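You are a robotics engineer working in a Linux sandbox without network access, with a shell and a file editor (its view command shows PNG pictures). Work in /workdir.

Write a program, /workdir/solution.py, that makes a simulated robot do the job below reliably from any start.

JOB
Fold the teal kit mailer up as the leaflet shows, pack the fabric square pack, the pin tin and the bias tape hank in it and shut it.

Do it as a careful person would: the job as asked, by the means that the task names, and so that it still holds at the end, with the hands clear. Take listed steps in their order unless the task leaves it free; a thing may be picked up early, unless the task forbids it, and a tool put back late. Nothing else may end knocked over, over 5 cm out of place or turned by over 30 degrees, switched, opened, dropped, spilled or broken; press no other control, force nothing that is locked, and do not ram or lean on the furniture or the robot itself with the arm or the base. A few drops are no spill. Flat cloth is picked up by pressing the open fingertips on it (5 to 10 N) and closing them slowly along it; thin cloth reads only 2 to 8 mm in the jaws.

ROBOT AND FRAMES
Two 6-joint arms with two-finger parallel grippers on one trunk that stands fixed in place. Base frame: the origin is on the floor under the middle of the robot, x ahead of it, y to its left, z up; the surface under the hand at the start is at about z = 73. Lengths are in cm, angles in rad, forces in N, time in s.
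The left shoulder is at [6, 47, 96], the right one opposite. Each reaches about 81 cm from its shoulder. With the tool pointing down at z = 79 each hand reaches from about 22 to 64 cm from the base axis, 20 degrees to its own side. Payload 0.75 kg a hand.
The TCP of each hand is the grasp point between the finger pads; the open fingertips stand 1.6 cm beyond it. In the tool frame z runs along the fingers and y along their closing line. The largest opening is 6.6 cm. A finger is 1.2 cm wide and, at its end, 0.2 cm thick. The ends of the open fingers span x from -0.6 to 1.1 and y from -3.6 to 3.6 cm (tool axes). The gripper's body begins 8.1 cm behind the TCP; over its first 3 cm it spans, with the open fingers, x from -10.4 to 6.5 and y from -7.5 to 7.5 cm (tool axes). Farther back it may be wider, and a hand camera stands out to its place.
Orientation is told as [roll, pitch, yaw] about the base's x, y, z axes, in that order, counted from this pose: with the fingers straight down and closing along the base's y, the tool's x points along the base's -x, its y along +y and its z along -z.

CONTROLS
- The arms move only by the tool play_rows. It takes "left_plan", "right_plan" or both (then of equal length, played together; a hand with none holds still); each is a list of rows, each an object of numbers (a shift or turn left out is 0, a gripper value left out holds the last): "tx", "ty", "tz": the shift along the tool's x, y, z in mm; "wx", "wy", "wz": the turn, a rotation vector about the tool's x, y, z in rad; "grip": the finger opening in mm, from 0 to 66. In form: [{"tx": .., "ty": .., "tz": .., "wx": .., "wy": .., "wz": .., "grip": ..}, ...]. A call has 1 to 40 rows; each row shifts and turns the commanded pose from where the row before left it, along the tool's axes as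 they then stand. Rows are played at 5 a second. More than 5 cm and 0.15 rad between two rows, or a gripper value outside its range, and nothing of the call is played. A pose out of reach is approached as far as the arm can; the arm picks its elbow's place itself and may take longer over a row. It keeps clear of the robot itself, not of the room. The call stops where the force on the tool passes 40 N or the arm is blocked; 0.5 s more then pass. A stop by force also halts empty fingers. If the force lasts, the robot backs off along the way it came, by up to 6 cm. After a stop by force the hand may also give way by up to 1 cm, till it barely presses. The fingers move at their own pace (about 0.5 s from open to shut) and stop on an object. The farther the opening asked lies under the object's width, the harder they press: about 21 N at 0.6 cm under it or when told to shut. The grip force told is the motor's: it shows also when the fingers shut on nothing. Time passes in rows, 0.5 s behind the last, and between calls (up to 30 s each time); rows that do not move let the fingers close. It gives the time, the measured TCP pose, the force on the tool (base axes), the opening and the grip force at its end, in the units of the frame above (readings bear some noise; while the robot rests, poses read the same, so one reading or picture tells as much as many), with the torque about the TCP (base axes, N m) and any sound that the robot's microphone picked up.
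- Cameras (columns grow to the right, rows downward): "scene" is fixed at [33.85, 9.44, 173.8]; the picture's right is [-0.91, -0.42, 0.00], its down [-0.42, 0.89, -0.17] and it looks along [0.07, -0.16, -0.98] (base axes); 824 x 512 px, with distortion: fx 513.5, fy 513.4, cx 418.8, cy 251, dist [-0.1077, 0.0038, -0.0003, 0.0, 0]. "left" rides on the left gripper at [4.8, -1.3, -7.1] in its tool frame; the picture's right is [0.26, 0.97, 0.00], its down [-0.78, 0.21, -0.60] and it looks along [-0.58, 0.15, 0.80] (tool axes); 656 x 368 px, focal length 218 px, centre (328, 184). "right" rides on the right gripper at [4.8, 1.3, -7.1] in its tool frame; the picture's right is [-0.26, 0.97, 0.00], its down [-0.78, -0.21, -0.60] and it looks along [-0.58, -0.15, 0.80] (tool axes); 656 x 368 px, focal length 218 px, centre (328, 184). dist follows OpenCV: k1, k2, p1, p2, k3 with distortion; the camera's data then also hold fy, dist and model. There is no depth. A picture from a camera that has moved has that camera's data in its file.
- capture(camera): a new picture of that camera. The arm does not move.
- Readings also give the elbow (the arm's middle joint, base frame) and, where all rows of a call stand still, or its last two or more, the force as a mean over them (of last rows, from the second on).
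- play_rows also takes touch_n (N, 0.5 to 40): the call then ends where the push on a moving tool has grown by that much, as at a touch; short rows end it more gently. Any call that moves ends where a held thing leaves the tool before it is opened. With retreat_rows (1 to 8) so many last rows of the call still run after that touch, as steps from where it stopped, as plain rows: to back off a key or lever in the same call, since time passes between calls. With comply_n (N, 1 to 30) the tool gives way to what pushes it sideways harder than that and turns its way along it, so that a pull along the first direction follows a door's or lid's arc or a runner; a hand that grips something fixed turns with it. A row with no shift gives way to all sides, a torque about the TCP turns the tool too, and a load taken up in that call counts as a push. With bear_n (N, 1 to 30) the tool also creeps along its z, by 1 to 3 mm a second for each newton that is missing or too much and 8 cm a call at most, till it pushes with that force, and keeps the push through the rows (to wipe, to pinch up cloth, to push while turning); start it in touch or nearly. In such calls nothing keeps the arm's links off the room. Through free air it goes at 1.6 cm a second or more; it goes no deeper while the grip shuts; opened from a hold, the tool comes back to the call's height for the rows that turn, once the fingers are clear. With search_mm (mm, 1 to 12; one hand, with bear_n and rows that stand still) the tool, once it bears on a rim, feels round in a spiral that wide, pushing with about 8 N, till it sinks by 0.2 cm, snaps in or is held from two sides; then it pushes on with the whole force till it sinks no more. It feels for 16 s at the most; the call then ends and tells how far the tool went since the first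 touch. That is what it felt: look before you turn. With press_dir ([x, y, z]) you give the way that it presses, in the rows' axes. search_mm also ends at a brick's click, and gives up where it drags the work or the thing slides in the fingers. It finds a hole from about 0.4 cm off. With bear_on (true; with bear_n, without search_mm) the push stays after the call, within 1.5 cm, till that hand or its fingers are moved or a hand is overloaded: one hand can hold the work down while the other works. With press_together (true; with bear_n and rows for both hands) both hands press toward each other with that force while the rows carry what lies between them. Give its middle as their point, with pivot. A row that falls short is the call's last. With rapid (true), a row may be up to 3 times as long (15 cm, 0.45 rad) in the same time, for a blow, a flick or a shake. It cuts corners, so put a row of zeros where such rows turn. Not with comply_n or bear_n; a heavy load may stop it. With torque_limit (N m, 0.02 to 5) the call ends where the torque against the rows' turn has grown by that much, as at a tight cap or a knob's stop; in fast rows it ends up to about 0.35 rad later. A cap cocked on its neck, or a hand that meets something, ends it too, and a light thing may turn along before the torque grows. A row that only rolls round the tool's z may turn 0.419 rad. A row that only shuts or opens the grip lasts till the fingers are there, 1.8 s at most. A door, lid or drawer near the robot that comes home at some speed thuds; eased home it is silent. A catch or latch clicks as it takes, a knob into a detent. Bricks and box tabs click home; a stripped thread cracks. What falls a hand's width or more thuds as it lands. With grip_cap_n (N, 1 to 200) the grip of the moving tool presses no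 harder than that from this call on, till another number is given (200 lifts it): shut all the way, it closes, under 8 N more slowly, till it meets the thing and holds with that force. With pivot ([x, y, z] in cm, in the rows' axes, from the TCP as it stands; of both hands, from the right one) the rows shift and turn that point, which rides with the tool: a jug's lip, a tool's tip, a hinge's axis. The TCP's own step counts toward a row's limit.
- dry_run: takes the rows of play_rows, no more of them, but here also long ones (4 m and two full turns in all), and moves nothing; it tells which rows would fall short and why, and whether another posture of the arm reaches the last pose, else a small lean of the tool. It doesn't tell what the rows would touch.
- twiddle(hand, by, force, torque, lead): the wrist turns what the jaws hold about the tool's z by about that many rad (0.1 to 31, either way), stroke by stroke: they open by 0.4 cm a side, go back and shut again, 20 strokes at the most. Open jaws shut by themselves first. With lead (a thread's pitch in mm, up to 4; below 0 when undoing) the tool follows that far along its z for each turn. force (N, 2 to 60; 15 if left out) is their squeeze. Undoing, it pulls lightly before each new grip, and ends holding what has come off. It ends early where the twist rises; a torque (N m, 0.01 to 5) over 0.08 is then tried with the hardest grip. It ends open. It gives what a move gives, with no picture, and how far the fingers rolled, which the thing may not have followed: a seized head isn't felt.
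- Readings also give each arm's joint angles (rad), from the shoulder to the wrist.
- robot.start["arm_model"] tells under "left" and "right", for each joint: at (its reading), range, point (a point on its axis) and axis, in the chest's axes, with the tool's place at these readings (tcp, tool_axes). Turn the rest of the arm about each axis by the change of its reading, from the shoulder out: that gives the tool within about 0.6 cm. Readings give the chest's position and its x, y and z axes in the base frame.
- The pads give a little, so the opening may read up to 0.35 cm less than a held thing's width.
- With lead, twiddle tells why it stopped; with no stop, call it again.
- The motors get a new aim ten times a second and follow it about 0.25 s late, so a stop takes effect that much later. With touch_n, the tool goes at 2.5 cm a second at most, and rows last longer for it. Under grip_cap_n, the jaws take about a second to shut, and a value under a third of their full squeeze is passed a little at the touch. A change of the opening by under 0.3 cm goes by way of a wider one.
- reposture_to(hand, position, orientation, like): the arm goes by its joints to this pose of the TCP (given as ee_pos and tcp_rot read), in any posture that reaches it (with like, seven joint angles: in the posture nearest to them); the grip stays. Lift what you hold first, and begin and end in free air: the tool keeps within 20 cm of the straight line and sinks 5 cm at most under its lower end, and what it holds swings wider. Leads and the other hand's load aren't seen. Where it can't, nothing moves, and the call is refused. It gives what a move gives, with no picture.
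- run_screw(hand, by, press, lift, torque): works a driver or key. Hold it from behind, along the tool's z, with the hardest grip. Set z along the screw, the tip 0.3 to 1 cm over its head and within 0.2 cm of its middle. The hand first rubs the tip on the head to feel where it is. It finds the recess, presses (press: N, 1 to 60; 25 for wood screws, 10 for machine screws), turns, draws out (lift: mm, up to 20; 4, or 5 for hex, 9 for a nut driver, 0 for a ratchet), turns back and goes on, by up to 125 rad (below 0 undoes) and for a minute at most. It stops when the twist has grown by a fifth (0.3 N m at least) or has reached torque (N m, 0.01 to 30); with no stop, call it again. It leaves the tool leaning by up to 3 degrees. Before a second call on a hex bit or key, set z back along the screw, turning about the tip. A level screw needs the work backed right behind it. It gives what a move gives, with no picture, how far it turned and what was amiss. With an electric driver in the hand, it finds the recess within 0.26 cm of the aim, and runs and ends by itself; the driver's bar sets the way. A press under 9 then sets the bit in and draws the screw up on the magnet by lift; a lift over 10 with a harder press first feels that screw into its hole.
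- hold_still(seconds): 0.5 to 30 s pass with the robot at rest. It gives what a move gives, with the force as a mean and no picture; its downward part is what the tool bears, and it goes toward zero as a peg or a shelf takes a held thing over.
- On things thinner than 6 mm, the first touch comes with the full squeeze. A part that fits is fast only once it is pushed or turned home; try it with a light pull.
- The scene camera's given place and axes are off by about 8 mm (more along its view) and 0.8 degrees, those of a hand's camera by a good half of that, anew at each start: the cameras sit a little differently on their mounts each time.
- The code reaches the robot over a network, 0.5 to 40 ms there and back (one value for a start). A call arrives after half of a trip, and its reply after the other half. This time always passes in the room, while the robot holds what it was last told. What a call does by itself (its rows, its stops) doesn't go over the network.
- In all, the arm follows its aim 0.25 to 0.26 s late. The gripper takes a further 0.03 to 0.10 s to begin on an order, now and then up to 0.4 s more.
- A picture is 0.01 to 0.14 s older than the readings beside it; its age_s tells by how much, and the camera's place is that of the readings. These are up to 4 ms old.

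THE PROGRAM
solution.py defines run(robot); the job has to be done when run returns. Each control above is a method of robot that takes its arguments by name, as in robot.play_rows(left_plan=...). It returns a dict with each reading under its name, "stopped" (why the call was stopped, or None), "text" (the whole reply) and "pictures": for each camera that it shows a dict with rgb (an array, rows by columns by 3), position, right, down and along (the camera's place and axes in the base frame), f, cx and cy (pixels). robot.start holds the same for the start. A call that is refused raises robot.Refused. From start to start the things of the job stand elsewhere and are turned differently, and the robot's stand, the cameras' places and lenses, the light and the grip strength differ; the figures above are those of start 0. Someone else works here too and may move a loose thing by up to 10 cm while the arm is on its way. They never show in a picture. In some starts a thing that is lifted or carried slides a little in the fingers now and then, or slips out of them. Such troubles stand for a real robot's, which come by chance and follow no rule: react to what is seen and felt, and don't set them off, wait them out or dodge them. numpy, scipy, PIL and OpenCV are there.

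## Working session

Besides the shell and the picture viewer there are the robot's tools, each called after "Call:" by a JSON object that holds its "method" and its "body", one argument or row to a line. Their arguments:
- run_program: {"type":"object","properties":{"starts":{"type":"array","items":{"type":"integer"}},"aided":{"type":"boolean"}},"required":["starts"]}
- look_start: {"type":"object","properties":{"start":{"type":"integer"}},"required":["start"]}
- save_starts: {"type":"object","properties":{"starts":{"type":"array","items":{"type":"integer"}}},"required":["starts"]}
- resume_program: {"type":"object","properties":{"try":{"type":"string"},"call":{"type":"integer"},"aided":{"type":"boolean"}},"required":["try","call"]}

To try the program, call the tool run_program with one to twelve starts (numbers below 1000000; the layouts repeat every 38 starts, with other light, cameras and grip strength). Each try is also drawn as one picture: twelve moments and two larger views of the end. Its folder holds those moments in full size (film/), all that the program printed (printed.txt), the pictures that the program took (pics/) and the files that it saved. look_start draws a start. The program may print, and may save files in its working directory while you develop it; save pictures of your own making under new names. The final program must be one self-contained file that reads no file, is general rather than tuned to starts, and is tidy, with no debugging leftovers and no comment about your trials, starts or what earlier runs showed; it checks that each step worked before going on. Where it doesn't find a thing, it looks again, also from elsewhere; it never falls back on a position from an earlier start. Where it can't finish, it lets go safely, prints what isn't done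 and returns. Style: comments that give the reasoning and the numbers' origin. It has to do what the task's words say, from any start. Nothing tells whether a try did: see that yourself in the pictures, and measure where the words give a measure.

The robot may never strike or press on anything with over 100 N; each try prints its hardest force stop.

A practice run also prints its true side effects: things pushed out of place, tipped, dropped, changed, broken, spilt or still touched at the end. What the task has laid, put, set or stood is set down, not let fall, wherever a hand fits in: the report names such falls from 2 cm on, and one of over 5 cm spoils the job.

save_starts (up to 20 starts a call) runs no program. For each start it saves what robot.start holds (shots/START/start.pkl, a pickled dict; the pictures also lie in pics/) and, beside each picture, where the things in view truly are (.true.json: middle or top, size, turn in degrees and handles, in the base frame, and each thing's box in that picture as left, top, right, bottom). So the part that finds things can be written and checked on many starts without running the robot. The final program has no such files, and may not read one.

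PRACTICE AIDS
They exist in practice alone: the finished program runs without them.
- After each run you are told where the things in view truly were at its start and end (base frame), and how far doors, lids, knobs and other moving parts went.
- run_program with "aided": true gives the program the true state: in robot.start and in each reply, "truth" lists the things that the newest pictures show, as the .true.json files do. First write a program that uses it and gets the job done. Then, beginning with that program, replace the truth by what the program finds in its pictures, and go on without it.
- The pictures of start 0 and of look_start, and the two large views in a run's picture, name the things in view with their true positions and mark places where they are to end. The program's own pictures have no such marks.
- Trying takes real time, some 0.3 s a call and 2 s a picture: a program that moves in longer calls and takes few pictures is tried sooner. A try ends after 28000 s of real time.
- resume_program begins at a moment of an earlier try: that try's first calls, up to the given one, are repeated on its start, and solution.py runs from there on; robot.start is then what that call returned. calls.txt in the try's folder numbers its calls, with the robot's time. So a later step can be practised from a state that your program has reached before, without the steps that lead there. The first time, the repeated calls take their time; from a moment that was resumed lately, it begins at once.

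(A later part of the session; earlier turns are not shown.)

```bash
cd /workdir && cat src/h_fold.py
```

```text
# ---------------------------------------------------------------- folding the flat panels

def rest_after(peak):
    """Where a crease comes to rest after being bent to this angle, as measured on ears and walls."""
    return max(0., .6 * (peak - 16.5))


def foresee(rig, *outcomes):
    """Tell the next look what a move may lead to. It may also have changed nothing."""
    rig.outcomes = [*outcomes, {name: rig.tracker.angle(name) for name in outcomes[0]}]


def graze(rig, way, name, flat, gap=0.):
    """The waypoint whose working finger, with its tip over this point of a panel, lies against its outer face."""
    point, axes = spot(rig, name, (*flat, 0), way.folds)
    depth = np.arange(0, 6.6, .1)[:, None]
    edges = np.vstack([np.hstack([k * (.55 + .34 * depth), sign * (.2 + .4 * depth), -depth])
                       for k in (1, -1) for sign in ((np.sign(way.at[1]), 0) if way.at[1] else (1, -1))])
    edges = edges @ way.axes.T @ axes
    over = ((edges + (*flat, 0)) @ RIM_NORMALS[INDEX[name]].T - RIM_OFFSETS[INDEX[name]]).max(1) < 0
    aside = unit(axes[:, 2] - (axes[:, 2] @ way.axes[:, 2]) * way.axes[:, 2])
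    return way.but(point=point - edges[over | (np.tile(depth[:, 0], 4) == 0), 2].max() * axes[:, 2] - gap * aside)


def bend(rig, side, make_ways, seconds, outcome):
    """Take a panel out to its peak and back. Card creeps: a crease that is held there a while springs back less."""
    rig.reach(side, make_ways()[0][0])
    rig.look(side)
    out, back = make_ways()
    foresee(rig, outcome)
    rig.move(side, *out, step=1.2)
    rig.wait(seconds)
    rig.move(side, *back, step=1.2, free=True)
    rig.look('scene', side)


# For each panel that is lifted off the table: where along its crease, the hand's attitude (yaw, du), how wide
# the panel is there, and the hand's tilt. Beyond that tilt the finger's back would meet the table.
LIFTS = {'left inner': (0, (0, -8), 5.97, 52), 'right inner': (0, (0, 0), 5.97, 52),
         'right wing': (18.3, (0, -5), 5.37, 45), 'front': (-4, (90, 0), 6.2, 52)}


def lift(rig, name):
    """Raise a panel that lies flat or nearly so. One fingertip presses just behind the crease, the other finger
    closes on the panel's cut edge, and the hand tilts about the crease. Friction takes the edge along."""
    (along, pose, width, tilt), side = LIFTS[name], 'right'
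    panel, start, upright = PANELS[INDEX[name]], rig.tracker.angle(name), attitude(*pose)
    ajar = start > 10
    span = min(OPEN, width * cosd(start) + .4 + .1 * ajar)
    # On a flat panel the outer tip must reach down to the table; an edge that is ajar stands higher on its pad.
    level = 0. if ajar else -np.degrees(CARD / span)
    point = panel.hinge + along * np.abs(panel.axis) - .7 * panel.outward + (CARD / 2 + tip_drop(upright)) * Z
    inner = -np.sign(upright[:, 1] @ panel.outward)
    down = Way(point, turn(panel.axis, level) @ upright, span, finger(inner, span), -14 * Z)
    # The jaws are hardly wider than the panel. So the outer tip lands 0.8 cm beyond the edge while the inner
    # one hovers, and sweeps inward till it has pushed the blank 0.3 cm along.
    sweep = Way(point + (.35 + .2 * ajar) * Z, turn(panel.axis, 2.3 * level) @ upright, span, down.at, -3 * (not ajar) * Z)
    land = shifted(sweep, *1.1 * panel.outward)
    arrange(rig, [(side, down.but(axes=turn(panel.axis, angle) @ upright)) for angle in between(level, tilt, 9)])
    release(rig)
    rig.reach(side, drawn_back(land, 1.5 + width * sind(start)))
    rig.look(side)
    rig.move(side, drawn_back(land, .6), free=True)
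    rig.move(side, land, *[sweep.but(push=sweep.push + sweep.push[2] * panel.outward)] * 2,
             drawn_back(down, 0), down, step=.3)
    rig.move(side, *[down.but(grip=SHUT)] * 5, grip_cap_n=9 + 3 * ajar)
    at = finger(inner, rig.width(side))
    pivot, back = rig.where(side, at)[0], rest_after(start + tilt) - start + 5
    if rig.width(side) > span - 1:  # narrower, the finger has missed the edge
        foresee(rig, {name: start + 16})
        rig.move(side, *[Way(pivot, turn(panel.axis, angle) @ upright, SHUT, at, down.push)
                         for angle in (*between(level, tilt, 5), *between(tilt, back, 10))], grip_cap_n=9 + 3 * ajar)
    end = Way(pivot, rig.where(side)[1], OPEN, finger(inner, OPEN))
    rig.move(side, drawn_back(end, .3), drawn_back(end, .3), drawn_back(end, 5), grip_cap_n=200, free=True)
    rig.look('scene', side)


def swing_lid(rig, peak, seconds):
    """The back wall has no free edge, so the right hand pinches the raised wing and takes wall and lid up as one."""
    side, angle = 'right', rig.tracker.angle
    flat = angle('back') < 15
    way = partial(on_wing, rig, side, slant=10 if flat else 30)

    def carried(back):  # level with the table the hand must lean down to the wing, and past upright up to it
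        return way(back, np.interp(back, (0, 70, 135), (42, 15, -5)))

    # From the table, the lower fingertip slides in under the wing, which ends at v = -13.
    scoop = [way(0, 44, grip=OPEN).but(point=(18.5, v, z)) for v, z in ((-15.5, 4), (-13.8, .35), (-11.8, .35))]
    ways = (scoop if flat else []) + [carried(back) for back in between(angle('back') + 5, peak, 30)]
    arrange(rig, [('left', hold_way(rig, 'left', 'flap')), *((side, need) for need in ways)])
    hold(rig, {'left': 'flap'})
    rig.reach(side, scoop[0] if flat else way(angle('back'), angle('right wing'), grip=4, out=8, below=2))
    rig.look(side)
    start, wing, rest = angle('back'), 44 if flat else angle('right wing'), rest_after(peak) + 5
    if flat:
        rig.move(side, *scoop, *(way(1, wing, grip=grip, below=grip / 4) for grip in (5, 3.5, 2, 1)), step=1)
    else:
        rig.move(side, *(way(start, wing, grip=grip, out=out, below=grip / 2)
                         for grip, out in ((4, 7), (4, 3.3), (2, 3.3))), step=1.2)
    rig.move(side, *[way(start + 1, wing)] * 3)
    check_pinch(rig, side, 'wing')
    rig.tracker.expect({'right wing': 22 if flat else 10}, 7)
    rig.tracker.expect({'lid': angle('lid')}, 2)
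    foresee(rig, {'back': rest})
    rig.move(side, *map(carried, between(start + 5, peak, 7)), step=1.5)
    rig.wait(seconds)
    rig.move(side, *map(carried, between(peak, rest, 10)), step=2)
    let_go(rig, side, 5)
    rig.look('scene', side)


def push_ways(rig, side, name, table, grip, sign, planned=True):
    """A fingertip goes behind a panel, takes it round to a peak angle and lets it come back: two lists of waypoints.
    Each row of the table gives an angle, the point of the panel, and the hand's attitude."""
    start, peak = rig.tracker.angle(name), table[-1, 0]
    rest = max(start, rest_after(peak))
    out = [(start, 1.), *((angle, 0.) for angle in between(start, peak, 12))]
    steps = [*out, *((angle, 0.) for angle in between(peak, rest, 20)[1:]), (rest, 1.)]
    rows = [[np.interp(angle, table[:, 0], column) for column in table.T[1:]] for angle, _ in steps]

    def grazing(ways):
        return [graze(rig, way, name, row[:2], gap) for way, row, (_, gap) in zip(ways, rows, steps)]

    ways = grazing([Way((0, 0, 0), attitude(*row[2:]), grip, finger(sign, grip), folds={name: angle}, touching=(name,))
                    for (angle, _), row in zip(steps, rows)])
    ways = grazing(rig.plan(side, ways)) if planned else ways
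    return [drawn_back(ways[0], 4), *ways[:len(out)]], [*ways[len(out):], drawn_back(ways[-1], 5)]


def push_round(rig, side, name, kind, table, seconds, grip=SHUT, sign=0):
    """Overbend a panel with a fingertip while the other hand has this kind of hold."""
    ways, other = partial(push_ways, rig, side, name, np.array(table, float), grip, sign), OTHER[side]
    out = ways(planned=False)[0]
    arrange(rig, [(other, hold_way(rig, other, kind)), *((side, out[k]) for k in (0, 1, len(out) // 2, -1))])
    hold(rig, {other: kind})
    bend(rig, side, ways, seconds, {name: rest_after(table[-1][0]) + 5})


def stand_front_wall(rig):
    """Only 20 s at 154 degrees, nearly flat on the base, leave the wall upright enough for its ears to be trapped."""
    push_round(rig, 'right', 'front', 'flap', [(35, -10.9, -2.5, 90, 0, -10), (90, -10.3, -2.5, 90, -5, -10),
                                               (154, -10.3, -2.5, 90, -18, -10)], 20, grip=3.6, sign=1)
    rig.tracker.expect({'left front ear': -10, 'right front ear': -10}, 3)  # the side flaps have bent them back


def fold_ear(rig, side, wall):
    """The hand leans outward and turns with the ear, which keeps its rail clear of the lid."""
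    s = SIDES[side]
    table = {'front': [(0, -9, 13, -90, -8, 35), (70, -9, 13, -70, -5, 35), (150, -9, 13, -35, 8, 35)],
             'back': [(0, 6.7, 13.1, -90, 27, 35), (50, 6.7, 13.1, -70, 18, 35), (80, 7.5, 13.1, -55, 0, 38),
                      (135, 7.7, 13.1, -55, -22, 35)]}[wall]
    push_round(rig, side, f'{side} {wall} ear', 'wall', np.multiply(table, (1, 1, s, s, 1, s)), 8)


# ---------------------------------------------------------------- the rolled side walls

class Roll:
    """A side flap is a chain of three panels: outer wall, top strip and inner wall. It is rolled over the ears
    till the inner wall's tabs click into the base. Angles come in that order."""
    RAISED, CREASED, CURLED, LATCHED = (47, 0, 15), (52, 57, 17), (55, 58, 55), (90, 80, 100)

    def __init__(self, rig, side):
        self.rig, self.side, self.other, self.s = rig, side, OTHER[side], SIDES[side]
        self.names = tuple(f'{side} {part}' for part in ('outer', 'top', 'inner'))

    def angles(self):
        return [self.rig.tracker.angle(name) for name in self.names]

    def folds(self, angles):
        return dict(zip(self.names, angles))

    def axes(self, lean, slant=-7):
        """Leaning outward. Near upright the hand slants forward, to keep its camera mount in front of the lid."""
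        return turn(X, -self.s * lean) @ turn(Y, np.interp(lean, (-3, 16, 30, 50), (-21, -7, -7, slant))) @ attitude()

    def way(self, angles, distance, lean, grip, sign=0, height=0., slant=-7):
        """A fingertip at this distance down the inner wall and this height off its middle plane."""
        point = spot(self.rig, self.names[2], (-.4, self.s * (16.4 + distance), CARD / 2 + height), self.folds(angles))[0]
        return Way(point, self.axes(lean, slant), grip, finger(sign, grip))

    def pressing(self, angles, distance, lean, press=0., gap=0.):
        """The back of the shut fingers on the inner wall's back."""
        way = self.way(angles, distance, lean, SHUT).but(folds=self.folds(angles), push=press * vec(0, -.5 * self.s, -1))
        return graze(self.rig, way, self.names[2], (-.4, self.s * (16.4 + distance)), gap)

    def fork(self, angles, distance, lean, along, room):
        """One fingertip on the inner wall's back, the other finger this far behind the outer wall."""
        way = self.way(angles, distance, lean, WIDE, -self.s).but(folds=self.folds(angles))
        way = graze(self.rig, way, self.names[2], (along, self.s * (16.4 + distance)))
        corners = [spot(self.rig, name, (0, self.s * v, CARD / 2), way.folds)[0]
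                   for name, v in zip(self.names, (9.3, 15.65, 16.4))]
        profile = (np.vstack([np.linspace(*corners[:2], 60), corners[2]]) - way.point) * [0, 1, 1]
        widths = self.s * profile[profile @ way.axes[:, 2] < 0] @ way.axes[:, 1]
        grip = min(widths.max(initial=0) + CARD / 2 + room, OPEN)
        return way.but(grip=grip, at=finger(-self.s, grip))

    def squeezed(self, lean):
        """Both walls between the fingers, the inner fingertip low."""
        return Way((-.9, self.s * (8.35 + (1.05 - 5.1 * sind(lean)) / 2), 1.4), self.axes(lean), SHUT)

    def raise_ways(self):
        outer, top, inner = self.angles()
        start, rest = max(38, outer + top + inner), rest_after(88) + 5

        def pinched(angle, grip=SHUT, distance=3.6):
            total = max(start, np.interp(angle, (0, 50, 88), (38, 68, 78)))
            return self.way((angle, 0, total - angle), distance, 90 - total, grip, slant=4)

        fork = self.way((outer, top, inner), 4, 90 - start, 3.4, self.s, -1.2, slant=4)
        return ([drawn_back(fork, 4), fork, *(pinched(outer + 3, grip) for grip in (2, 1, SHUT, SHUT)),
                 *map(pinched, between(outer + 8, 88, 10))],
                [*map(pinched, between(88, rest, 15)), *[pinched(rest, 3.)] * 2, pinched(rest, 3., 8.5)])

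    def crease_ways(self):
        now = self.angles()
        return [self.pressing(*row) for row in (
            (now, 1.7, 52, 0, 2), (now, 1.7, 52, 0, .3), ((68, 0, 27), 1.6, 56), ((87, 3, 40), 1.5, 60, 1),
            ((90, 15, 60), 1.5, 62, 2), ((90, 25, 72), 1.5, 62, 5), ((90, 55, 45), 1.5, 62, 10), ((90, 88, 12), 1.5, 62, 14))]

    def close_ways(self):
        outer = min(self.angles()[0] + 6, 70)
        return [self.fork(*row) for row in (
            ((outer, 60, 100 - outer), 4, 50, -2.6, .7), ((72, 60, 42), 3.7, 40, -2.6, 0), ((90, 60, 42), 3.2, 27, -2.6, .1),
            ((90, 72, 55), 3, 16, -2.6, .1), ((90, 80, 72), 3.3, 6, -2.4, .1), ((90, 84, 76), 4.4, -2, -1.6, .1),
            ((90, 85, 80), 5.2, -5, -.9, .1))]

    def raise_flap(self):
        """Pinch the inner wall and carry the outer wall up by it."""
        rig, out = self.rig, self.raise_ways()[0]
        arrange(rig, [(self.other, hold_way(rig, self.other, 'wall')), *((self.side, way) for way in out[:2] + out[6:])])
        hold(rig, {self.other: 'wall'})
        bend(rig, self.side, self.raise_ways, 8, self.folds(self.RAISED))

    def hold_lid(self):
        """With the back wall held upright, its ear stays low enough for the flap to roll over it."""
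        ways = (self.pressing((90, 88, 12), 1.5, 62), self.fork((90, 60, 42), 3.2, 27, -2.6, .1), self.squeezed(-8))
        arrange(self.rig, [(self.other, on_lid(self.rig, self.other, 93, -14)), *((self.side, way) for way in ways)])
        hold(self.rig, {self.other: 'lid'})

    def crease(self):
        """The strip's crease is still stiff. The fingers' backs lay the inner wall level and drag the strip over."""
        rig, side = self.rig, self.side
        self.hold_lid()
        rig.reach(side, self.crease_ways()[0])
        rig.look(side)
        ways = self.crease_ways()
        foresee(rig, self.folds(self.CREASED))
        rig.creep(side, ways[:-3])
        rig.move(self.other, on_lid(rig, self.other, 92, 0, 10))
        rig.creep(side, ways[-3:])
        rig.wait(8)
        rig.move(side, *(self.pressing(*row) for row in (
            ((88, 55, 40), 1.5, 62), ((70, 52, 35), 1.5, 56), ((50, 50, 30), 1.5, 52, 0, 2))), step=1.2, free=True)
        rig.look(side)

    def close(self):
        """Fork the flap, stand the outer wall up and draw the inner wall down inside; then squeeze and press
        till the tabs click. The other hand bends the lid back, out of the way of this hand's camera mount."""
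        rig, side = self.rig, self.side
        if rig.arms[self.other].hold != 'lid':
            self.hold_lid()
        rig.move(self.other, on_lid(rig, self.other, 93, -14, 14), step=1)
        rig.tracker.expect({'back': 90, 'lid': -11}, 4)
        rig.reach(side, drawn_back(self.close_ways()[0], 4.5))
        rig.look(side)
        ways, clicks = self.close_ways(), rig.clicks
        foresee(rig, self.folds(self.CURLED), self.folds(self.LATCHED))
        rig.creep(side, ways[:5])
        rig.move(self.other, on_lid(rig, self.other, 100, -17, 10), step=.3)
        rig.creep(side, ways[5:])
        rig.move(side, *[self.squeezed(-5)] * 4)
        miss = (rig.where(side, meant=False)[0] - self.squeezed(-5).point) * Y
        for lean in (-5, -8, -11, -14):  # leaning inward draws the inner wall's foot out toward its slots
            way = shifted(self.squeezed(lean), *miss)
            rig.move(side, way.but(push=-14 * Z))
            if rig.clicks > clicks:
                rig.outcomes = rig.outcomes[1::-1]
                break
        rig.move(side, shifted(way, 0, 0, .4), *[shifted(way.but(grip=4, axes=self.axes(-4)), 0, 0, .6)] * 3,
                 Way(way.point + vec(-1, .5 * self.s, 7)), step=1, free=True)
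        release(rig)
        rig.look('scene', side)
        if self.angles()[2] > 90 and self.angles()[0] > 84:
            rig.tracker.lock({**self.folds(self.LATCHED), f'{side} front ear': 90, f'{side} back ear': 90})
```

```bash
cd /workdir && cat src/f_rig.py src/j_shut.py
```

```text
# ---------------------------------------------------------------- the robot as a whole

BASE = (np.zeros(3), np.eye(3))


class Rig:
    """Both arms, the cameras, and what is known of the room. Waypoints are in the mailer's frame as last seen."""

    def __init__(self, robot):
        self.robot, self.reply, self.tracker = robot, robot.start, Tracker()
        self.arms = {side: Arm(side, robot.start, self.tracker) for side in SIDES}
        self.whites = {name: table_colour(picture['rgb']) for name, picture in robot.start['pictures'].items()}
        self.things = {'plate': PLATE}  # blocks to keep clear of, by name
        self.nearest = None             # how near to the robot the mailer may come without leaving the table
        self.outcomes = []              # the crease angles that the last move may have left, likeliest first
        self.calibrated, self.wary, self.clicks = False, True, 0

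    def blocks(self):
        return list(self.things.values())

    def take(self, reply):
        self.reply = reply
        self.clicks += sum(line.count('click') for line in reply['text'].splitlines() if 'heard' in line)
        for side, arm in self.arms.items():
            arm.read = read_joints(side, reply)
        return reply

    def wait(self, seconds):
        self.take(self.robot.hold_still(seconds=seconds))

    def send(self, steps, options):
        """Play one call. Returns how many rows were done, and whether it was stopped in a harmless way."""
        plans, aims = {}, {}
        for side, todo in steps.items():
            arm = self.arms[side]
            plans[side + '_plan'], aims[side] = [], [arm.aim]
            for step in todo:
                plans[side + '_plan'].append(arm.row(*step))
                aims[side].append(arm.aim)
        reply = self.take(self.robot.play_rows(**plans, **options))
        short = re.search(r'out of reach.*?row (\d+).*?short by ([\d.]+) cm and ([\d.]+) rad', reply['text'])
        if reply['stopped']:
            for arm in self.arms.values():
                arm.aim = arm.read  # the controller starts anew from where the arms are
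            # A panel that slides between the fingers is reported as having left the tool.
            if 'left the tool' in reply['stopped'] and not any(arm.load for arm in self.arms.values()):
                return max(1, int(re.search(r'stopped in row (\d+)', reply['text'] + 'stopped in row 1')[1]) - 1), True
        elif short:  # that row was the call's last, and was played in part
            row = int(short[1])
            for side in steps:
                self.arms[side].aim = np.mean(aims[side][row - (f'{side} hand out of reach' in reply['text']):row + 1], 0)
            if float(short[2]) < 1.5 and float(short[3]) < .13:
                return row, False
        else:
            return 40, False
        for arm in self.arms.values():
            arm.relax()
        raise Setback(reply['stopped'] or 'a pose is out of reach')

    def play(self, paths, step=3., free=False, frame=None, **options):
        """Move the hands along their waypoints together, in rows of about step cm.
        free says that they end in free air, where any miss is an error of the believed aim."""
        frame = frame or self.tracker.frame()
        steps = {side: self.arms[side].expand(ways, frame, step) for side, ways in paths.items()}
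        done, count = 0, max(map(len, steps.values()))
        while done < count:
            played, stopped = self.send({side: [todo[min(k, len(todo) - 1)] for k in range(done, min(count, done + 40))]
                                         for side, todo in steps.items()}, options)
            done += played
            if stopped:  # go on, and let a holding hand press again
                count = max(count, done + 1)
                steps = {**{side: [(*arm.pose(), arm.grip, arm.push)] for side, arm in self.arms.items()}, **steps}
        if free:
            for arm in (self.arms[side] for side in paths):
                arm.aim = arm.aim + (1 if np.linalg.norm(arm.error()) > .6 else .6) * (arm.read - arm.goal)

    def move(self, side, *ways, **options):
        self.play({side: ways}, **options)

    def creep(self, side, ways):
        """Let the arm settle at each waypoint, so that it cuts no corner."""
        for way in ways:
            self.move(side, way, step=1.2)

    def local(self, way):
        """A waypoint of the base frame in the mailer's frame."""
        origin, basis = self.tracker.frame()
        return way.but(point=basis.T @ (way.point - origin), axes=basis.T @ way.axes)

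    def where(self, side, at=TIP, meant=True):
        """A tool point and the tool's axes in the mailer's frame, as they are meant to be or as they are."""
        arm, (origin, basis) = self.arms[side], self.tracker.frame()
        tcp, axes = arm.pose(arm.goal if meant else arm.read)
        return basis.T @ (tcp + axes @ at - origin), basis.T @ axes

    def width(self, side):
        return self.reply[side + '_grip_width']

    def wrist_turn(self, side, way):
        """The tool's axes at each share of the way to a waypoint, and the largest turn of a wrist joint.
        Turning these joints evenly keeps them clear of their limits and of a flip."""
        origin, basis = self.tracker.frame()
        first, last = inverse(side, *self.arms[side].pose()), inverse(side, origin + basis @ way.tcp(), basis @ way.axes)
        return lambda share: basis.T @ forward(side, first + share * (last - first))[1], np.abs(last - first)[3:].max()

    def travel(self, side, way, *after):
        """Go straight to a waypoint through free air."""
        start, (axes, largest) = self.where(side, way.at)[0], self.wrist_turn(side, way)
        self.move(side, *[Way(start + share * (way.point - start), axes(share), way.grip, way.at)
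                          for share in np.linspace(0, 1, 2 + int(largest / .45))[1:]], *after, free=True)

    def plan(self, side, ways):
        """These waypoints, made clear of the room, the mailer and the other arm."""
        other = self.arms[OTHER[side]]
        return Planner(self.arms[side], self.blocks(), arm_spheres(other.side, *other.pose(), other.grip)).refine(ways)

    def reach(self, side, way, *after, via=(), make_room=True):
        """Go to a waypoint through free air: up and back, over the walls, and down along the fingers."""
        if make_room and not self.arms[OTHER[side]].hold:
            self.park(OTHER[side])
        (start, start_axes), (axes, largest) = self.where(side, way.at), self.wrist_turn(side, way)
        legs = np.r_[0, np.linalg.norm(np.diff([start, *via, way.point], axis=0), axis=1).cumsum() + .01]
        length = legs[-1] + 6 * largest
        rise = min(length / 4, 2 if self.arms[side].load else 6)  # what may slip out is kept low
        corners = [start, start + rise * unit(Z - start_axes[:, 2]), *via, way.point + rise * unit(Z - way.axes[:, 2]), way.point]
        marks = np.r_[0, .2 + .6 * legs / legs[-1], 1]
        ways = [Way([np.interp(share, marks, k) for k in zip(*corners)], axes(np.clip((share - .12) / .76, 0, 1)),
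                    self.arms[side].grip if share < .3 else way.grip, way.at, loose=True)
                for share in np.linspace(0, 1, 4 + int(length / 3))[1:-1]]
        first = ways[0].but(point=start, axes=start_axes, loose=False, slack=.1)
        self.move(side, *self.plan(side, [first, *ways, way.but(slack=.1)])[1:], *after, free=True)

    def park(self, side):
        """Out of the other arm's way and of the scene camera's view of the table."""
        arm, place = self.arms[side], vec(28, 43 * SIDES[side], 96)
        if arm.read[4] < 0:  # the wrist has flipped, and only a move by the joints turns it back
            self.move(side, Way(self.where(side)[0] + 10 * Z), free=True)
            self.take(self.robot.reposture_to(hand=side, position=place.tolist(), orientation=[0, 0, 0],
                                              like=self.robot.start[side + '_joint angles']))
            arm.relax()
            arm.aim = inverse(side, place, attitude())
        elif np.linalg.norm(arm.pose()[0] - place) > 4:
            self.reach(side, self.local(Way(place, attitude(), OPEN)), make_room=False)

    def view(self, camera):
        loaded = camera in SIDES and self.arms[camera].push.any()
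        return View(camera, {**self.reply, **self.robot.capture(camera=camera)}, self.whites[camera], loaded)

    def fit(self, views, slip):
        """Fit the tracker to the pictures, starting from each outcome in turn, and keep the fit that explains most.
        Returns whether the mailer is where that fit has it."""
        fits = []
        for rank, outcome in enumerate(self.outcomes or [{}]):
            tracker, score = copy.deepcopy(self.tracker), 0 if rank else 25
            tracker.expect(outcome, 5)
            for number, view in enumerate(views):
                tracker.loosen(.08 if number else slip)
                score += tracker.update(view)
            card, table = np.transpose([tracker.agreement(view) for view in views])
            score += 300 * (card - table).sum() + 4 * sum(map(tracker.cut_lines, views))
            fits.append((score, tracker, card, table))
        _, tracker, card, table = max(fits, key=lambda fit: fit[0])
        trusted = [view.name == 'scene' or self.wary and not self.arms[view.name].load for view in views]
        if np.any((table > .2 * card + .02) & trusted):
            return False
        self.tracker.state, self.tracker.cov, self.outcomes = tracker.state, tracker.cov, []
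        return True

    def look(self, *cameras, slip=.3):
        if not self.fit([self.view(camera) for camera in cameras], slip):
            raise Setback('the mailer has moved')

    def lookouts(self):
        """Pictures of the table: the scene camera's, and then, as long as more are asked for, the hands'."""
        for side in SIDES:
            self.park(side)
        yield self.view('scene')
        for side, (x, y) in product(SIDES, ((32, 20), (38, 3))):
            self.reach(side, self.local(Way((x, y * SIDES[side], 100), attitude(), OPEN)))
            yield self.view(side)


# ---------------------------------------------------------------- shutting the lid

HALF_DOWN = 45  # at this angle of the lid its wings are inside the side walls, and the tuck flap is still free
AJAR = 22       # where it springs back to from there


def over_wing(rig, side, wing, lid, grip=SHUT, back=0.):
    """A wing pinched from its far edge. As it turns in, the hand leans, so that the two hands' rails stay apart."""
    s, folds = SIDES[side], {'lid': lid, f'{side} wing': wing}
    lean = np.interp(wing, (50, 95), (0, 10))
    point, axes = spot(rig, f'{side} wing', (19, s * 11.6, -max(grip - 1, 0) / 2), folds)
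    local = turn(Y, lean) @ turn(Z, s * 20) @ np.array([[0, 0, -1.], [s, 0, 0], [0, -s, 0]])
    return drawn_back(Way(point, axes @ local, grip, finger(s, max(grip, CARD + 2 * sind(lean)))), back)


def beside_tuck(rig, lid, tuck, grip=SHUT, out=0.):
    """The tuck flap pinched from the right."""
    point, axes = spot(rig, 'tuck', (26.7, -6.4 - out, CARD / 2), {'lid': lid, 'tuck': tuck})
    return Way(point, axes @ turn(Z, -10) @ np.array([[1., 0, 0], [0, 0, 1], [0, -1, 0]]), grip)


def astride(rig, lid, tuck, depth, room):
    """One fingertip this deep down the tuck flap's outer face, the other with this much room over the lid."""
    folds, grip = {'lid': lid, 'tuck': tuck}, 5.4
    front, axes = spot(rig, 'tuck', (23.05 + depth, -1, 0), folds)
    rear = np.array([spot(rig, 'lid', (u, -1, -room), folds)[0] for u in np.arange(16, 23, .1)]) - front
    rear = rear[np.abs(np.linalg.norm(rear, axis=1) - grip).argmin()]
    lean = max(18, np.degrees(np.arctan2(rear[2], rear[0])))
    return Way(front, attitude(90, -lean, -8), grip, finger(1, grip),
               np.interp(tuck, (50, 90), (0, 3)) * axes[:, 2] - 3 * (room == 0) * Z)


def on_top(rig, lid, lean, press=0, gap=0):
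    """The rear fingertip on the middle of the lid."""
    return Way(spot(rig, 'lid', (17.8, -1, -gap), {'lid': lid})[0], attitude(90, -lean, -8), WIDE, finger(-1, WIDE), -press * Z)


def turn_wings_in(rig):
    """Each hand turns a wing in, and both bring the lid half down. It springs back to about 20 degrees.
    By then the side walls have caught the wings' slanting edges, and they steer them from there on."""
    def both(*rows):
        rig.play({side: [over_wing(rig, side, *row) for row in rows] for side in SIDES}, step=1.2)

    angle = rig.tracker.angle
    tuck_ways = (beside_tuck(rig, AJAR, 0, 3, 8), beside_tuck(rig, 58, 0), beside_tuck(rig, HALF_DOWN, 97),
                 astride(rig, 47, 53, 4.3, .7), astride(rig, 50, 108, 3.8, .3), astride(rig, 71, 103, 3, 0), on_top(rig, 90, -6))
    wing_rows = ((0, 0, 4, 3), (45, 0), (94, 0), (92, HALF_DOWN), (82, AJAR, 2.2, 5))
    arrange(rig, [('left', hold_way(rig, 'left', 'rim')), *(('right', way) for way in tuck_ways),
                  *((side, over_wing(rig, side, *row)) for side in SIDES for row in wing_rows)])
    release(rig)
    for side in SIDES:
        rig.reach(side, over_wing(rig, side, angle(f'{side} wing'), angle('lid'), 4, 6), make_room=side == 'left')
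        rig.look(side)
    lid, wings = angle('lid'), {side: angle(f'{side} wing') for side in SIDES}
    rig.play({side: [over_wing(rig, side, wings[side], lid, *row) for row in ((4, 5), (4,), (2,), (), ())]
              for side in SIDES}, step=1.2)
    for side in SIDES:
        check_pinch(rig, side, 'wing')
    both(*((wing, lid) for wing in between(max(wings.values()) + 10, 94, 12)))
    foresee(rig, {'lid': AJAR, 'left wing': 81, 'right wing': 81}, {'lid': 6, 'left wing': 55, 'right wing': 55})
    for lid in between(lid, HALF_DOWN, 10)[1:]:
        both((94 if lid < HALF_DOWN else 92, lid))
    rig.wait(15)
    both((90, 35), (87, AJAR + 3), *[(84, AJAR + 2, 2.2)] * 6)
    both((82, AJAR + 2, 2.2, 5))
    rig.look('scene', *SIDES)


def bend_tuck(rig):
    """Pinch the tuck flap from the side, set the lid's crease so that the lid stays half down, and overbend the flap."""
    angle, way = rig.tracker.angle, partial(beside_tuck, rig)
    rig.park('right')
    hold(rig, {'left': 'rim'})
    rig.reach('right', way(angle('lid'), angle('tuck'), 3, 10), way(angle('lid'), angle('tuck'), 3, 4))
    rig.look('right')
    lid, tuck = angle('lid'), angle('tuck')
    rig.move('right', way(lid, tuck, 3, 2), free=True)
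    rig.move('right', *(way(lid, tuck, grip) for grip in (3, 1.5, SHUT, SHUT, SHUT)), step=1.2)
    check_pinch(rig, 'right', 'tuck flap')
    rig.tracker.expect({'left wing': 89, 'right wing': 89}, 3)
    foresee(rig, {'lid': 47, 'tuck': 54})
    rig.move('right', *(way(lid, tuck) for lid in between(lid, 58, 5)), step=1)  # beyond 58 degrees it would stay too low
    rig.wait(5)
    rig.move('right', *(way(lid, max(tuck, least)) for lid, least in ((53, 12), (48, 25), (46, 40), (45, 55))), step=1.2)
    rig.move('right', *(way(HALF_DOWN, bent) for bent in (70, 85, 97)), step=1.2)
    rig.wait(5)
    rig.move('right', way(46, 80), way(47, 56), *[way(47, 52, 1.5)] * 5, way(47, 52, 1.5, 4), way(47, 52, 4.5, 11),
             step=1.2, free=True)
    rig.look('right')


def tuck_in(rig):
    """Astride the lid's edge, one fingertip folds the tuck flap under while the other steers the lid down behind
    the front wall. Then that fingertip presses the lid home, where the flap's friction keeps it."""
    angle, way = rig.tracker.angle, partial(astride, rig)
    hold(rig, {'left': 'rim'})
    if angle('lid') < 64:
        start = drawn_back(way(angle('lid'), angle('tuck'), 4.3, .7), 3)
        rig.travel('right', shifted(start, 0, -18, 2), start)
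        rig.look('right')
        lid, tuck = angle('lid'), angle('tuck')
        foresee(rig, {'lid': 70, 'tuck': 99}, {'lid': 70, 'tuck': 35})
        rig.creep('right', [way(*row) for row in (
            (lid, tuck, 4.3, .7), (lid, max(tuck, 66), 4.3, .7), (lid + 1, 80, 4.2, .7), (lid + 2, 94, 4, .6),
            (lid + 3, 108, 3.8, .3), (max(56, lid + 4), 109, 3.5, 0), (max(61, lid + 5), 108, 3.3, 0),
            (66, 106, 3.1, 0), (71, 103, 3, 0))])
    else:
        rig.reach('right', on_top(rig, angle('lid'), 15, gap=3))
    rig.outcomes = [{'lid': 90, 'tuck': 88}, {'lid': 76, 'tuck': 98}, {'lid': 74, 'tuck': 30}, {'lid': 50, 'tuck': 55}]
    rig.creep('right', [on_top(rig, *row) for row in ((71, 15, 3), (73, 5, 3), (78, -3, 3), (84, -6, 4), (90, -6, 6), (90, -6, 12))])
    rig.wait(10)
    # The fingertip's height tells the lid's angle better than the pictures do.
    felt = 90 - np.degrees((rig.where('right', finger(-1, WIDE), meant=False)[0][2] - 6.6) / 5.8)
    rig.move('right', on_top(rig, 90, -6, gap=4), Way((-7, -12, 16), attitude(70, 0, -25), WIDE), free=True)
    rig.look('scene', 'right', 'left')
    rig.tracker.expect({'lid': min(felt, angle('lid'))}, 2)


def shut(rig):
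    angle = rig.tracker.angle
    if min(angle('left wing'), angle('right wing')) < 70 and angle('lid') < 30:
        turn_wings_in(rig)
    elif angle('tuck') < 45:
        bend_tuck(rig)
    else:
        tuck_in(rig)
```

```bash
cd /workdir && cat src/k_main.py src/x_dev.py build.py
```

```text
# ---------------------------------------------------------------- the job

TRIES = 8


def find_mailer(rig):
    for view in rig.lookouts():
        for _ in range(2):  # the silhouette of upright panels changes with the place
            rig.tracker.search_pose(view, np.arange(-80, 61, 4))
        if rig.fit([view], 0):
            return
    raise Setback('the mailer is not to be seen')


def calibrate(rig):
    """Each hand views the flat blank from four unlike attitudes, which tells the tracker its joints' errors."""
    middle = rig.tracker.frame()[0]
    for side, s in SIDES.items():
        for offset, (yaw, du, dv) in (((2, 12, 11), (0, 0, 35)), ((6, 10, 7), (70, 0, 10)),
                                      ((4, 14, 6), (-80, -10, 35)), ((3, 14, 6), (0, 15, 0))):
            way = Way(middle + vec(*offset) * (1, s, 1), attitude(s * yaw, du, s * dv), OPEN)
            while overreach(side, way.tcp(), way.axes)[-1] > -.5:
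                way = shifted(way, *unit((shoulder(side) - way.point) * (1, 1, 0)))
            rig.travel(side, rig.local(way))
            rig.look(side, slip=0)
        rig.park(side)


def survey(rig, items):
    find_mailer(rig)
    rig.nearest = max(24, rig.tracker.pose()[0] - 7.5)  # the table's edge leaves that much room in front of the blank
    calibrate(rig)
    map_room(rig, rig.view('scene'), items)
    rig.calibrated = True


def back_off(rig):
    """Open both hands and draw them back along their fingers."""
    for side in sorted(SIDES, key=lambda side: rig.arms[side].hold is not None):
        try:
            rig.arms[side].relax()
            rig.move(side, Way(rig.where(side)[0]), grip_cap_n=200)
            let_go(rig, side)
        except Setback:  # the way back is barred, so go up
            with suppress(Setback):
                rig.move(side, Way(rig.where(side)[0] + 6 * Z, grip=4.))


def recover(rig, items):
    """After a setback, find everything anew. If the mailer hasn't moved, a doubt about its place was groundless."""
    before, rig.wary = rig.tracker.pose(), True
    if rig.outcomes:  # the move may have been cut short half-way
        rig.outcomes.append({name: (angle + rig.tracker.angle(name)) / 2 for name, angle in rig.outcomes[0].items()})
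    back_off(rig)
    find_mailer(rig)
    rig.wary = np.abs(rig.tracker.pose() - before) @ (1, 1, .2) > 1.5
    map_room(rig, rig.view('scene'), items)


def job(rig, items):
    """The steps in the leaflet's order: what each is for, how to tell that it is done, and how to do it.
    The inner walls are eased up first, while there is room beside them; they would later lie under the ears."""
    def bent(name, least):
        return lambda: rig.tracker.angle(name) > least

    def folded(side):
        roll = Roll(rig, side)
        return [(f'raise the {side} flap', bent(f'{side} outer', 35), roll.raise_flap),
                (f'crease the {side} flap', bent(f'{side} top', 35), roll.crease),
                (f'lock the {side} wall', bent(f'{side} inner', 95), roll.close)]

    def lifted(name):
        return f'lift the {name} panel', bent(name, 26), partial(lift, rig, name)

    return [('find the mailer', lambda: rig.calibrated, partial(survey, rig, items)),
            *map(lifted, ('left inner', 'right inner', 'right wing')),
            ('lift the back wall', bent('back', 22), partial(swing_lid, rig, 78, 5)),
            lifted('front'),
            ('stand the back wall up', bent('back', 76), partial(swing_lid, rig, 146, 20)),
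            ('stand the front wall up', bent('front', 77), partial(stand_front_wall, rig)),
            *((f'fold the {side} {wall} ear in', bent(f'{side} {wall} ear', 55), partial(fold_ear, rig, side, wall))
              for side in SIDES for wall in ('back', 'front')),
            *folded('right'), *folded('left'),
            *((f'pack the {item.name}', lambda item=item: item.packed, partial(pack, rig, item, items)) for item in items),
            ('shut the lid', lambda: bent('lid', 84)() and bent('tuck', 70)(), partial(shut, rig))]


def attempt(rig, items, done, action):
    """Try one step till it is seen to be done. Returns whether it is."""
    upset = False
    for _ in range(TRIES):
        try:
            if upset:
                recover(rig, items)
            upset = False
            if not done():
                action()
            if done():
                rig.wary = True
                return True
        except (Setback, rig.robot.Refused) as setback:
            print('Setback:', setback)
            upset = True
    return False


def make_items():
    return [Item('fabric square pack', 'yellow', (5.1, 5.1, 1.7), 1.7),
            Item('pin tin', 'red', (6.6, 4, 1.6), 1.),
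            Item('bias tape hank', 'blue', (7.8, 3.8, 1.6), 1.6)]


def finish(rig):
    for side in SIDES:
        try:
            release(rig)
            rig.park(side)
        except (Setback, rig.robot.Refused):
            back_off(rig)


def run(robot):
    rig, items = Rig(robot), make_items()
    steps = job(rig, items)
    for number, (_, done, action) in enumerate(steps):
        if not attempt(rig, items, done, action):
            back_off(rig)
            print('Not done:', '; '.join(step[0] for step in steps[number:]))
            break
    else:
        print('The mailer is folded, packed and shut.')
    finish(rig)


# ================= development only
import pickle, base64, zlib, sys, time, traceback
np.set_printoptions(precision=2, suppress=True, linewidth=200)
LOG = open('log.txt', 'w')
def log(*a): print(*a, file=LOG, flush=True)
def abbr(n): return ''.join(w[0] for w in n.split()).upper()
def short(n): return n.replace('teal kit mailer', '').strip().replace('lid wing', 'wing').replace('outer wall', 'outer').replace('inner wall', 'inner').replace('wall top', 'top').replace(' wall', '').replace('tuck flap', 'tuck')
def fm(v, n=1): return ','.join(f'{k:.{n}f}' for k in v)
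def caller():
    f = sys._getframe(2)
    while f.f_code.co_name in ('move', 'creep', 'play', 'send', 'both', 'look', 'fit', 'view', '<listcomp>', 'travel', 'reach'): f = f.f_back
    return f'{f.f_code.co_name}:{f.f_lineno}'
class Counter:
    def __init__(s, robot): s.r = robot; s.n = 0; s.start = robot.start; s.Refused = robot.Refused
    def __getattr__(s, k):
        def f(**kw):
            r = getattr(s.r, k)(**kw); s.n += 1; return r
        return f
class Dev(Rig):
    def __init__(s, robot):
        robot.start.setdefault('pictures', {}); super().__init__(Counter(robot)); s.last_tr = {}; s.fits = []; s.saved = {}; s.flags = []; s.seen = []
    def save(s, number, items):
        d = (s.robot.n, number, s.tracker.state, s.tracker.cov.astype(np.float32), {h: {k: v for k, v in a.__dict__.items() if k != 'tracker'} for h, a in s.arms.items()},
             {k: b.__dict__ for k, b in s.things.items()}, {k: getattr(s, k) for k in ('nearest', 'outcomes', 'calibrated', 'wary', 'clicks', 'whites')} | {'free': s.tracker.free}, [(i.place, i.packed, i.span) for i in items])
        s.saved[s.robot.n] = (s.reply['t'], base64.b64encode(zlib.compress(pickle.dumps(d))).decode())
    def load(s, text, items):
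        s.robot.n, number, s.tracker.state, cov, arms, things, extra, its = pickle.loads(zlib.decompress(base64.b64decode(text)))
        s.tracker.cov = cov.astype(float) + 1e-7 * np.eye(len(cov))
        for h in SIDES: s.arms[h].__dict__.update(arms[h])
        for k, d in things.items(): s.things[k] = Block((0, 0, 0), (0, 0, 0)); s.things[k].__dict__.update(d)
        s.__dict__.update(extra); s.tracker.free = extra.get('free', s.tracker.free)
        for i, k in zip(items, its): i.place, i.packed, i.span = (*k, (0, 0))[:3]
        return number
    def dump(s):
        pickle.dump(s.saved, open('marks.pkl', 'wb')); pickle.dump((s.fits, s.seen), open('fits.pkl', 'wb')); pickle.dump(s.whites, open('whites.pkl', 'wb'))
    def truth(s, r):
        o = {}
        for t in r.get('truth') or []:
            n = short(t['name'])
            if 'now' in t: o[n] = t['now']
            elif n == '': o['box'] = vec(*t['centre'][:2], (t['yaw'] + 270) % 360 - 180, t['centre'][2] - 73.1, t['tilt'])
            elif n in ('pin tin', 'bias tape hank', 'fabric square pack'): o[n] = vec(*t['centre'], t['yaw'], t['tilt'])
        return o
    def tr(s, r):
        o = ''
        for n, x in s.truth(r).items():
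            d = np.abs(x - s.last_tr.get(n, 0))
            if n == 'box':
                if (d * [1, 1, .15, 1, .15]).max() > .16: o += f'|{fm(x)}| '; s.last_tr[n] = x
            elif np.ndim(x):
                if (d * [1, 1, 1, .1, .1]).max() > .3: o += f'{abbr(n)}<{fm(x)}> '; s.last_tr[n] = x
            elif d > 1.5: o += f'{abbr(n)}={x:.0f} '; s.last_tr[n] = x
        return o
    def take(s, r):
        super().take(r)
        s.notes = [l[:140] for l in r['text'].split('\n') if not any(k in l for k in ('ee_pos', 'tcp_rot', 'ft_force', 'moment', 'grip_w', 'finger_f', 'joint angles', 'joints allow', 'elbow:', 'chest', 'mean force', 'stops so far')) and not l.startswith('t: ')]
        s.pending = getattr(s, 'pending', []) + s.notes
        return r
    def play(s, paths, *a, **kw):
        try: super().play(paths, *a, **kw)
        finally:
            r = s.reply; B = s.tracker.frame()[1]; notes, s.pending = getattr(s, 'pending', []), []
            for h, w in paths.items():
                log(s.robot.n, caller(), h[0], fm(s.where(h, w[-1].at, False)[0]), 'e', fm(B.T @ s.arms[h].error()), 'F', fm(B.T @ vec(*r[h + '_ft_force']), 0), f"g{r[h + '_grip_width']:.2f}", *(['H', fm(B.T @ vec(*r[OTHER[h] + '_ft_force']), 0)] if s.arms[OTHER[h]].push.any() else []), *notes, s.tr(r))
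                if any('reach' in n for n in notes): s.flags.append(f'{s.robot.n}reach')
                notes = []
    def view(s, cam):
        r = s.robot.capture(camera=cam); v = View(cam, {**s.reply, **r}, s.whites[cam], cam in SIDES and s.arms[cam].push.any())
        v.n, v.truth = s.robot.n, s.truth(r); v.rec = (v.n, cam, {k: x for k, x in v.data.items() if k != 'rgb'}, v.joints, v.loaded, v.truth)
        s.seen.append((v.rec, s.tracker.state.copy(), caller())); return v
    def fit(s, views, slip):
        T = s.tracker; outcomes = s.outcomes; s.fits.append(([v.rec for v in views], T.state.copy(), T.cov.astype(np.float32), outcomes, slip, caller()))
        ok = super().fit(views, slip); tr = {}
        for v in views: tr.update(v.truth)
        off = {p.name: T.angle(p.name) - tr[p.name] for p in PANELS[1:] if p.name in tr and abs(T.angle(p.name) - tr[p.name]) > 3}
        e = T.pose() - tr['box'][:3] if 'box' in tr else np.zeros(3)
        log(s.robot.n, caller(), 'LOOK', *[v.name[0] + '(%.2f,%.2f)' % T.agreement(v) for v in views], 'ok' if ok else 'MISPLACED', fm(T.pose()), 'err', fm(e), *[f'{abbr(n)}:{T.angle(n):.0f}/{tr[n]:.0f}' for n in off], *[f'[{abbr(n)}={T.angle(n):.0f}]' for n in (outcomes or [{}])[0]], s.tr({'truth': None}))
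        if CHEAT and ok:
            for n, d in off.items():
                if abs(d) > CHEAT: T.expect({n: tr[n]}, 2); s.flags.append(f'{s.robot.n}{abbr(n)}{d:+.0f}')
        if ok and np.abs(e[:2]).max() > 1.3: s.flags.append(f'{s.robot.n}pose{fm(e)}')
        return ok
_attempt = attempt
def run(robot):
    rig, items = Dev(robot), make_items(); first = 0
    for t, text in CHECKPOINTS:
        if abs(t - robot.start['t']) < .3 and t > 0: first = rig.load(text, items)
    steps = job(rig, items); line = ''
    try:
        for number, (name, done, action) in list(enumerate(steps))[first:LAST]:
            rig.save(number, items); log('==', name, 'call', rig.robot.n, 't', rig.reply['t']); count = [0]
            def counted(): count[0] += 1; log('-- try', count[0], 'call', rig.robot.n); rig.save(number, items); action()
            ok = attempt(rig, items, done, counted)
            line += f" {number}{'x%d' % count[0] if count[0] != 1 else ''}{'(' + ' '.join(rig.flags[:4]) + ')' if rig.flags else ''}"; rig.flags = []
            if not ok: back_off(rig); line += ' NOT DONE ' + name; break
        else: rig.save(number + 1, items); line += ' DONE'
        finish(rig)
    except Exception: line += traceback.format_exc()[-600:]
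    finally: rig.dump(); print(line)
"""build.py [cheat=N] [last=N] [RUN/CALL ...] | final"""
import sys,glob,pickle
src=''.join(open(f).read() for f in sorted(glob.glob('/workdir/src/[a-w]_*.py')))
if 'final' not in sys.argv:
    o=dict(a.split('=') for a in sys.argv[1:] if '=' in a); cps=[]
    for a in sys.argv[1:]:
        if '/' in a:
            r,c=a.split('/'); cps.append(pickle.load(open(glob.glob(f'/workdir/runs/{r}*')[0]+'/marks.pkl','rb'))[int(c)])
    src+=f"CHEAT, LAST = {o.get('cheat',0)}, {o.get('last',99)}\nCHECKPOINTS = {cps!r}\n"+open('/workdir/src/x_dev.py').read()
compile(src,'s','exec'); open('/workdir/solution.py','w').write(src)
```

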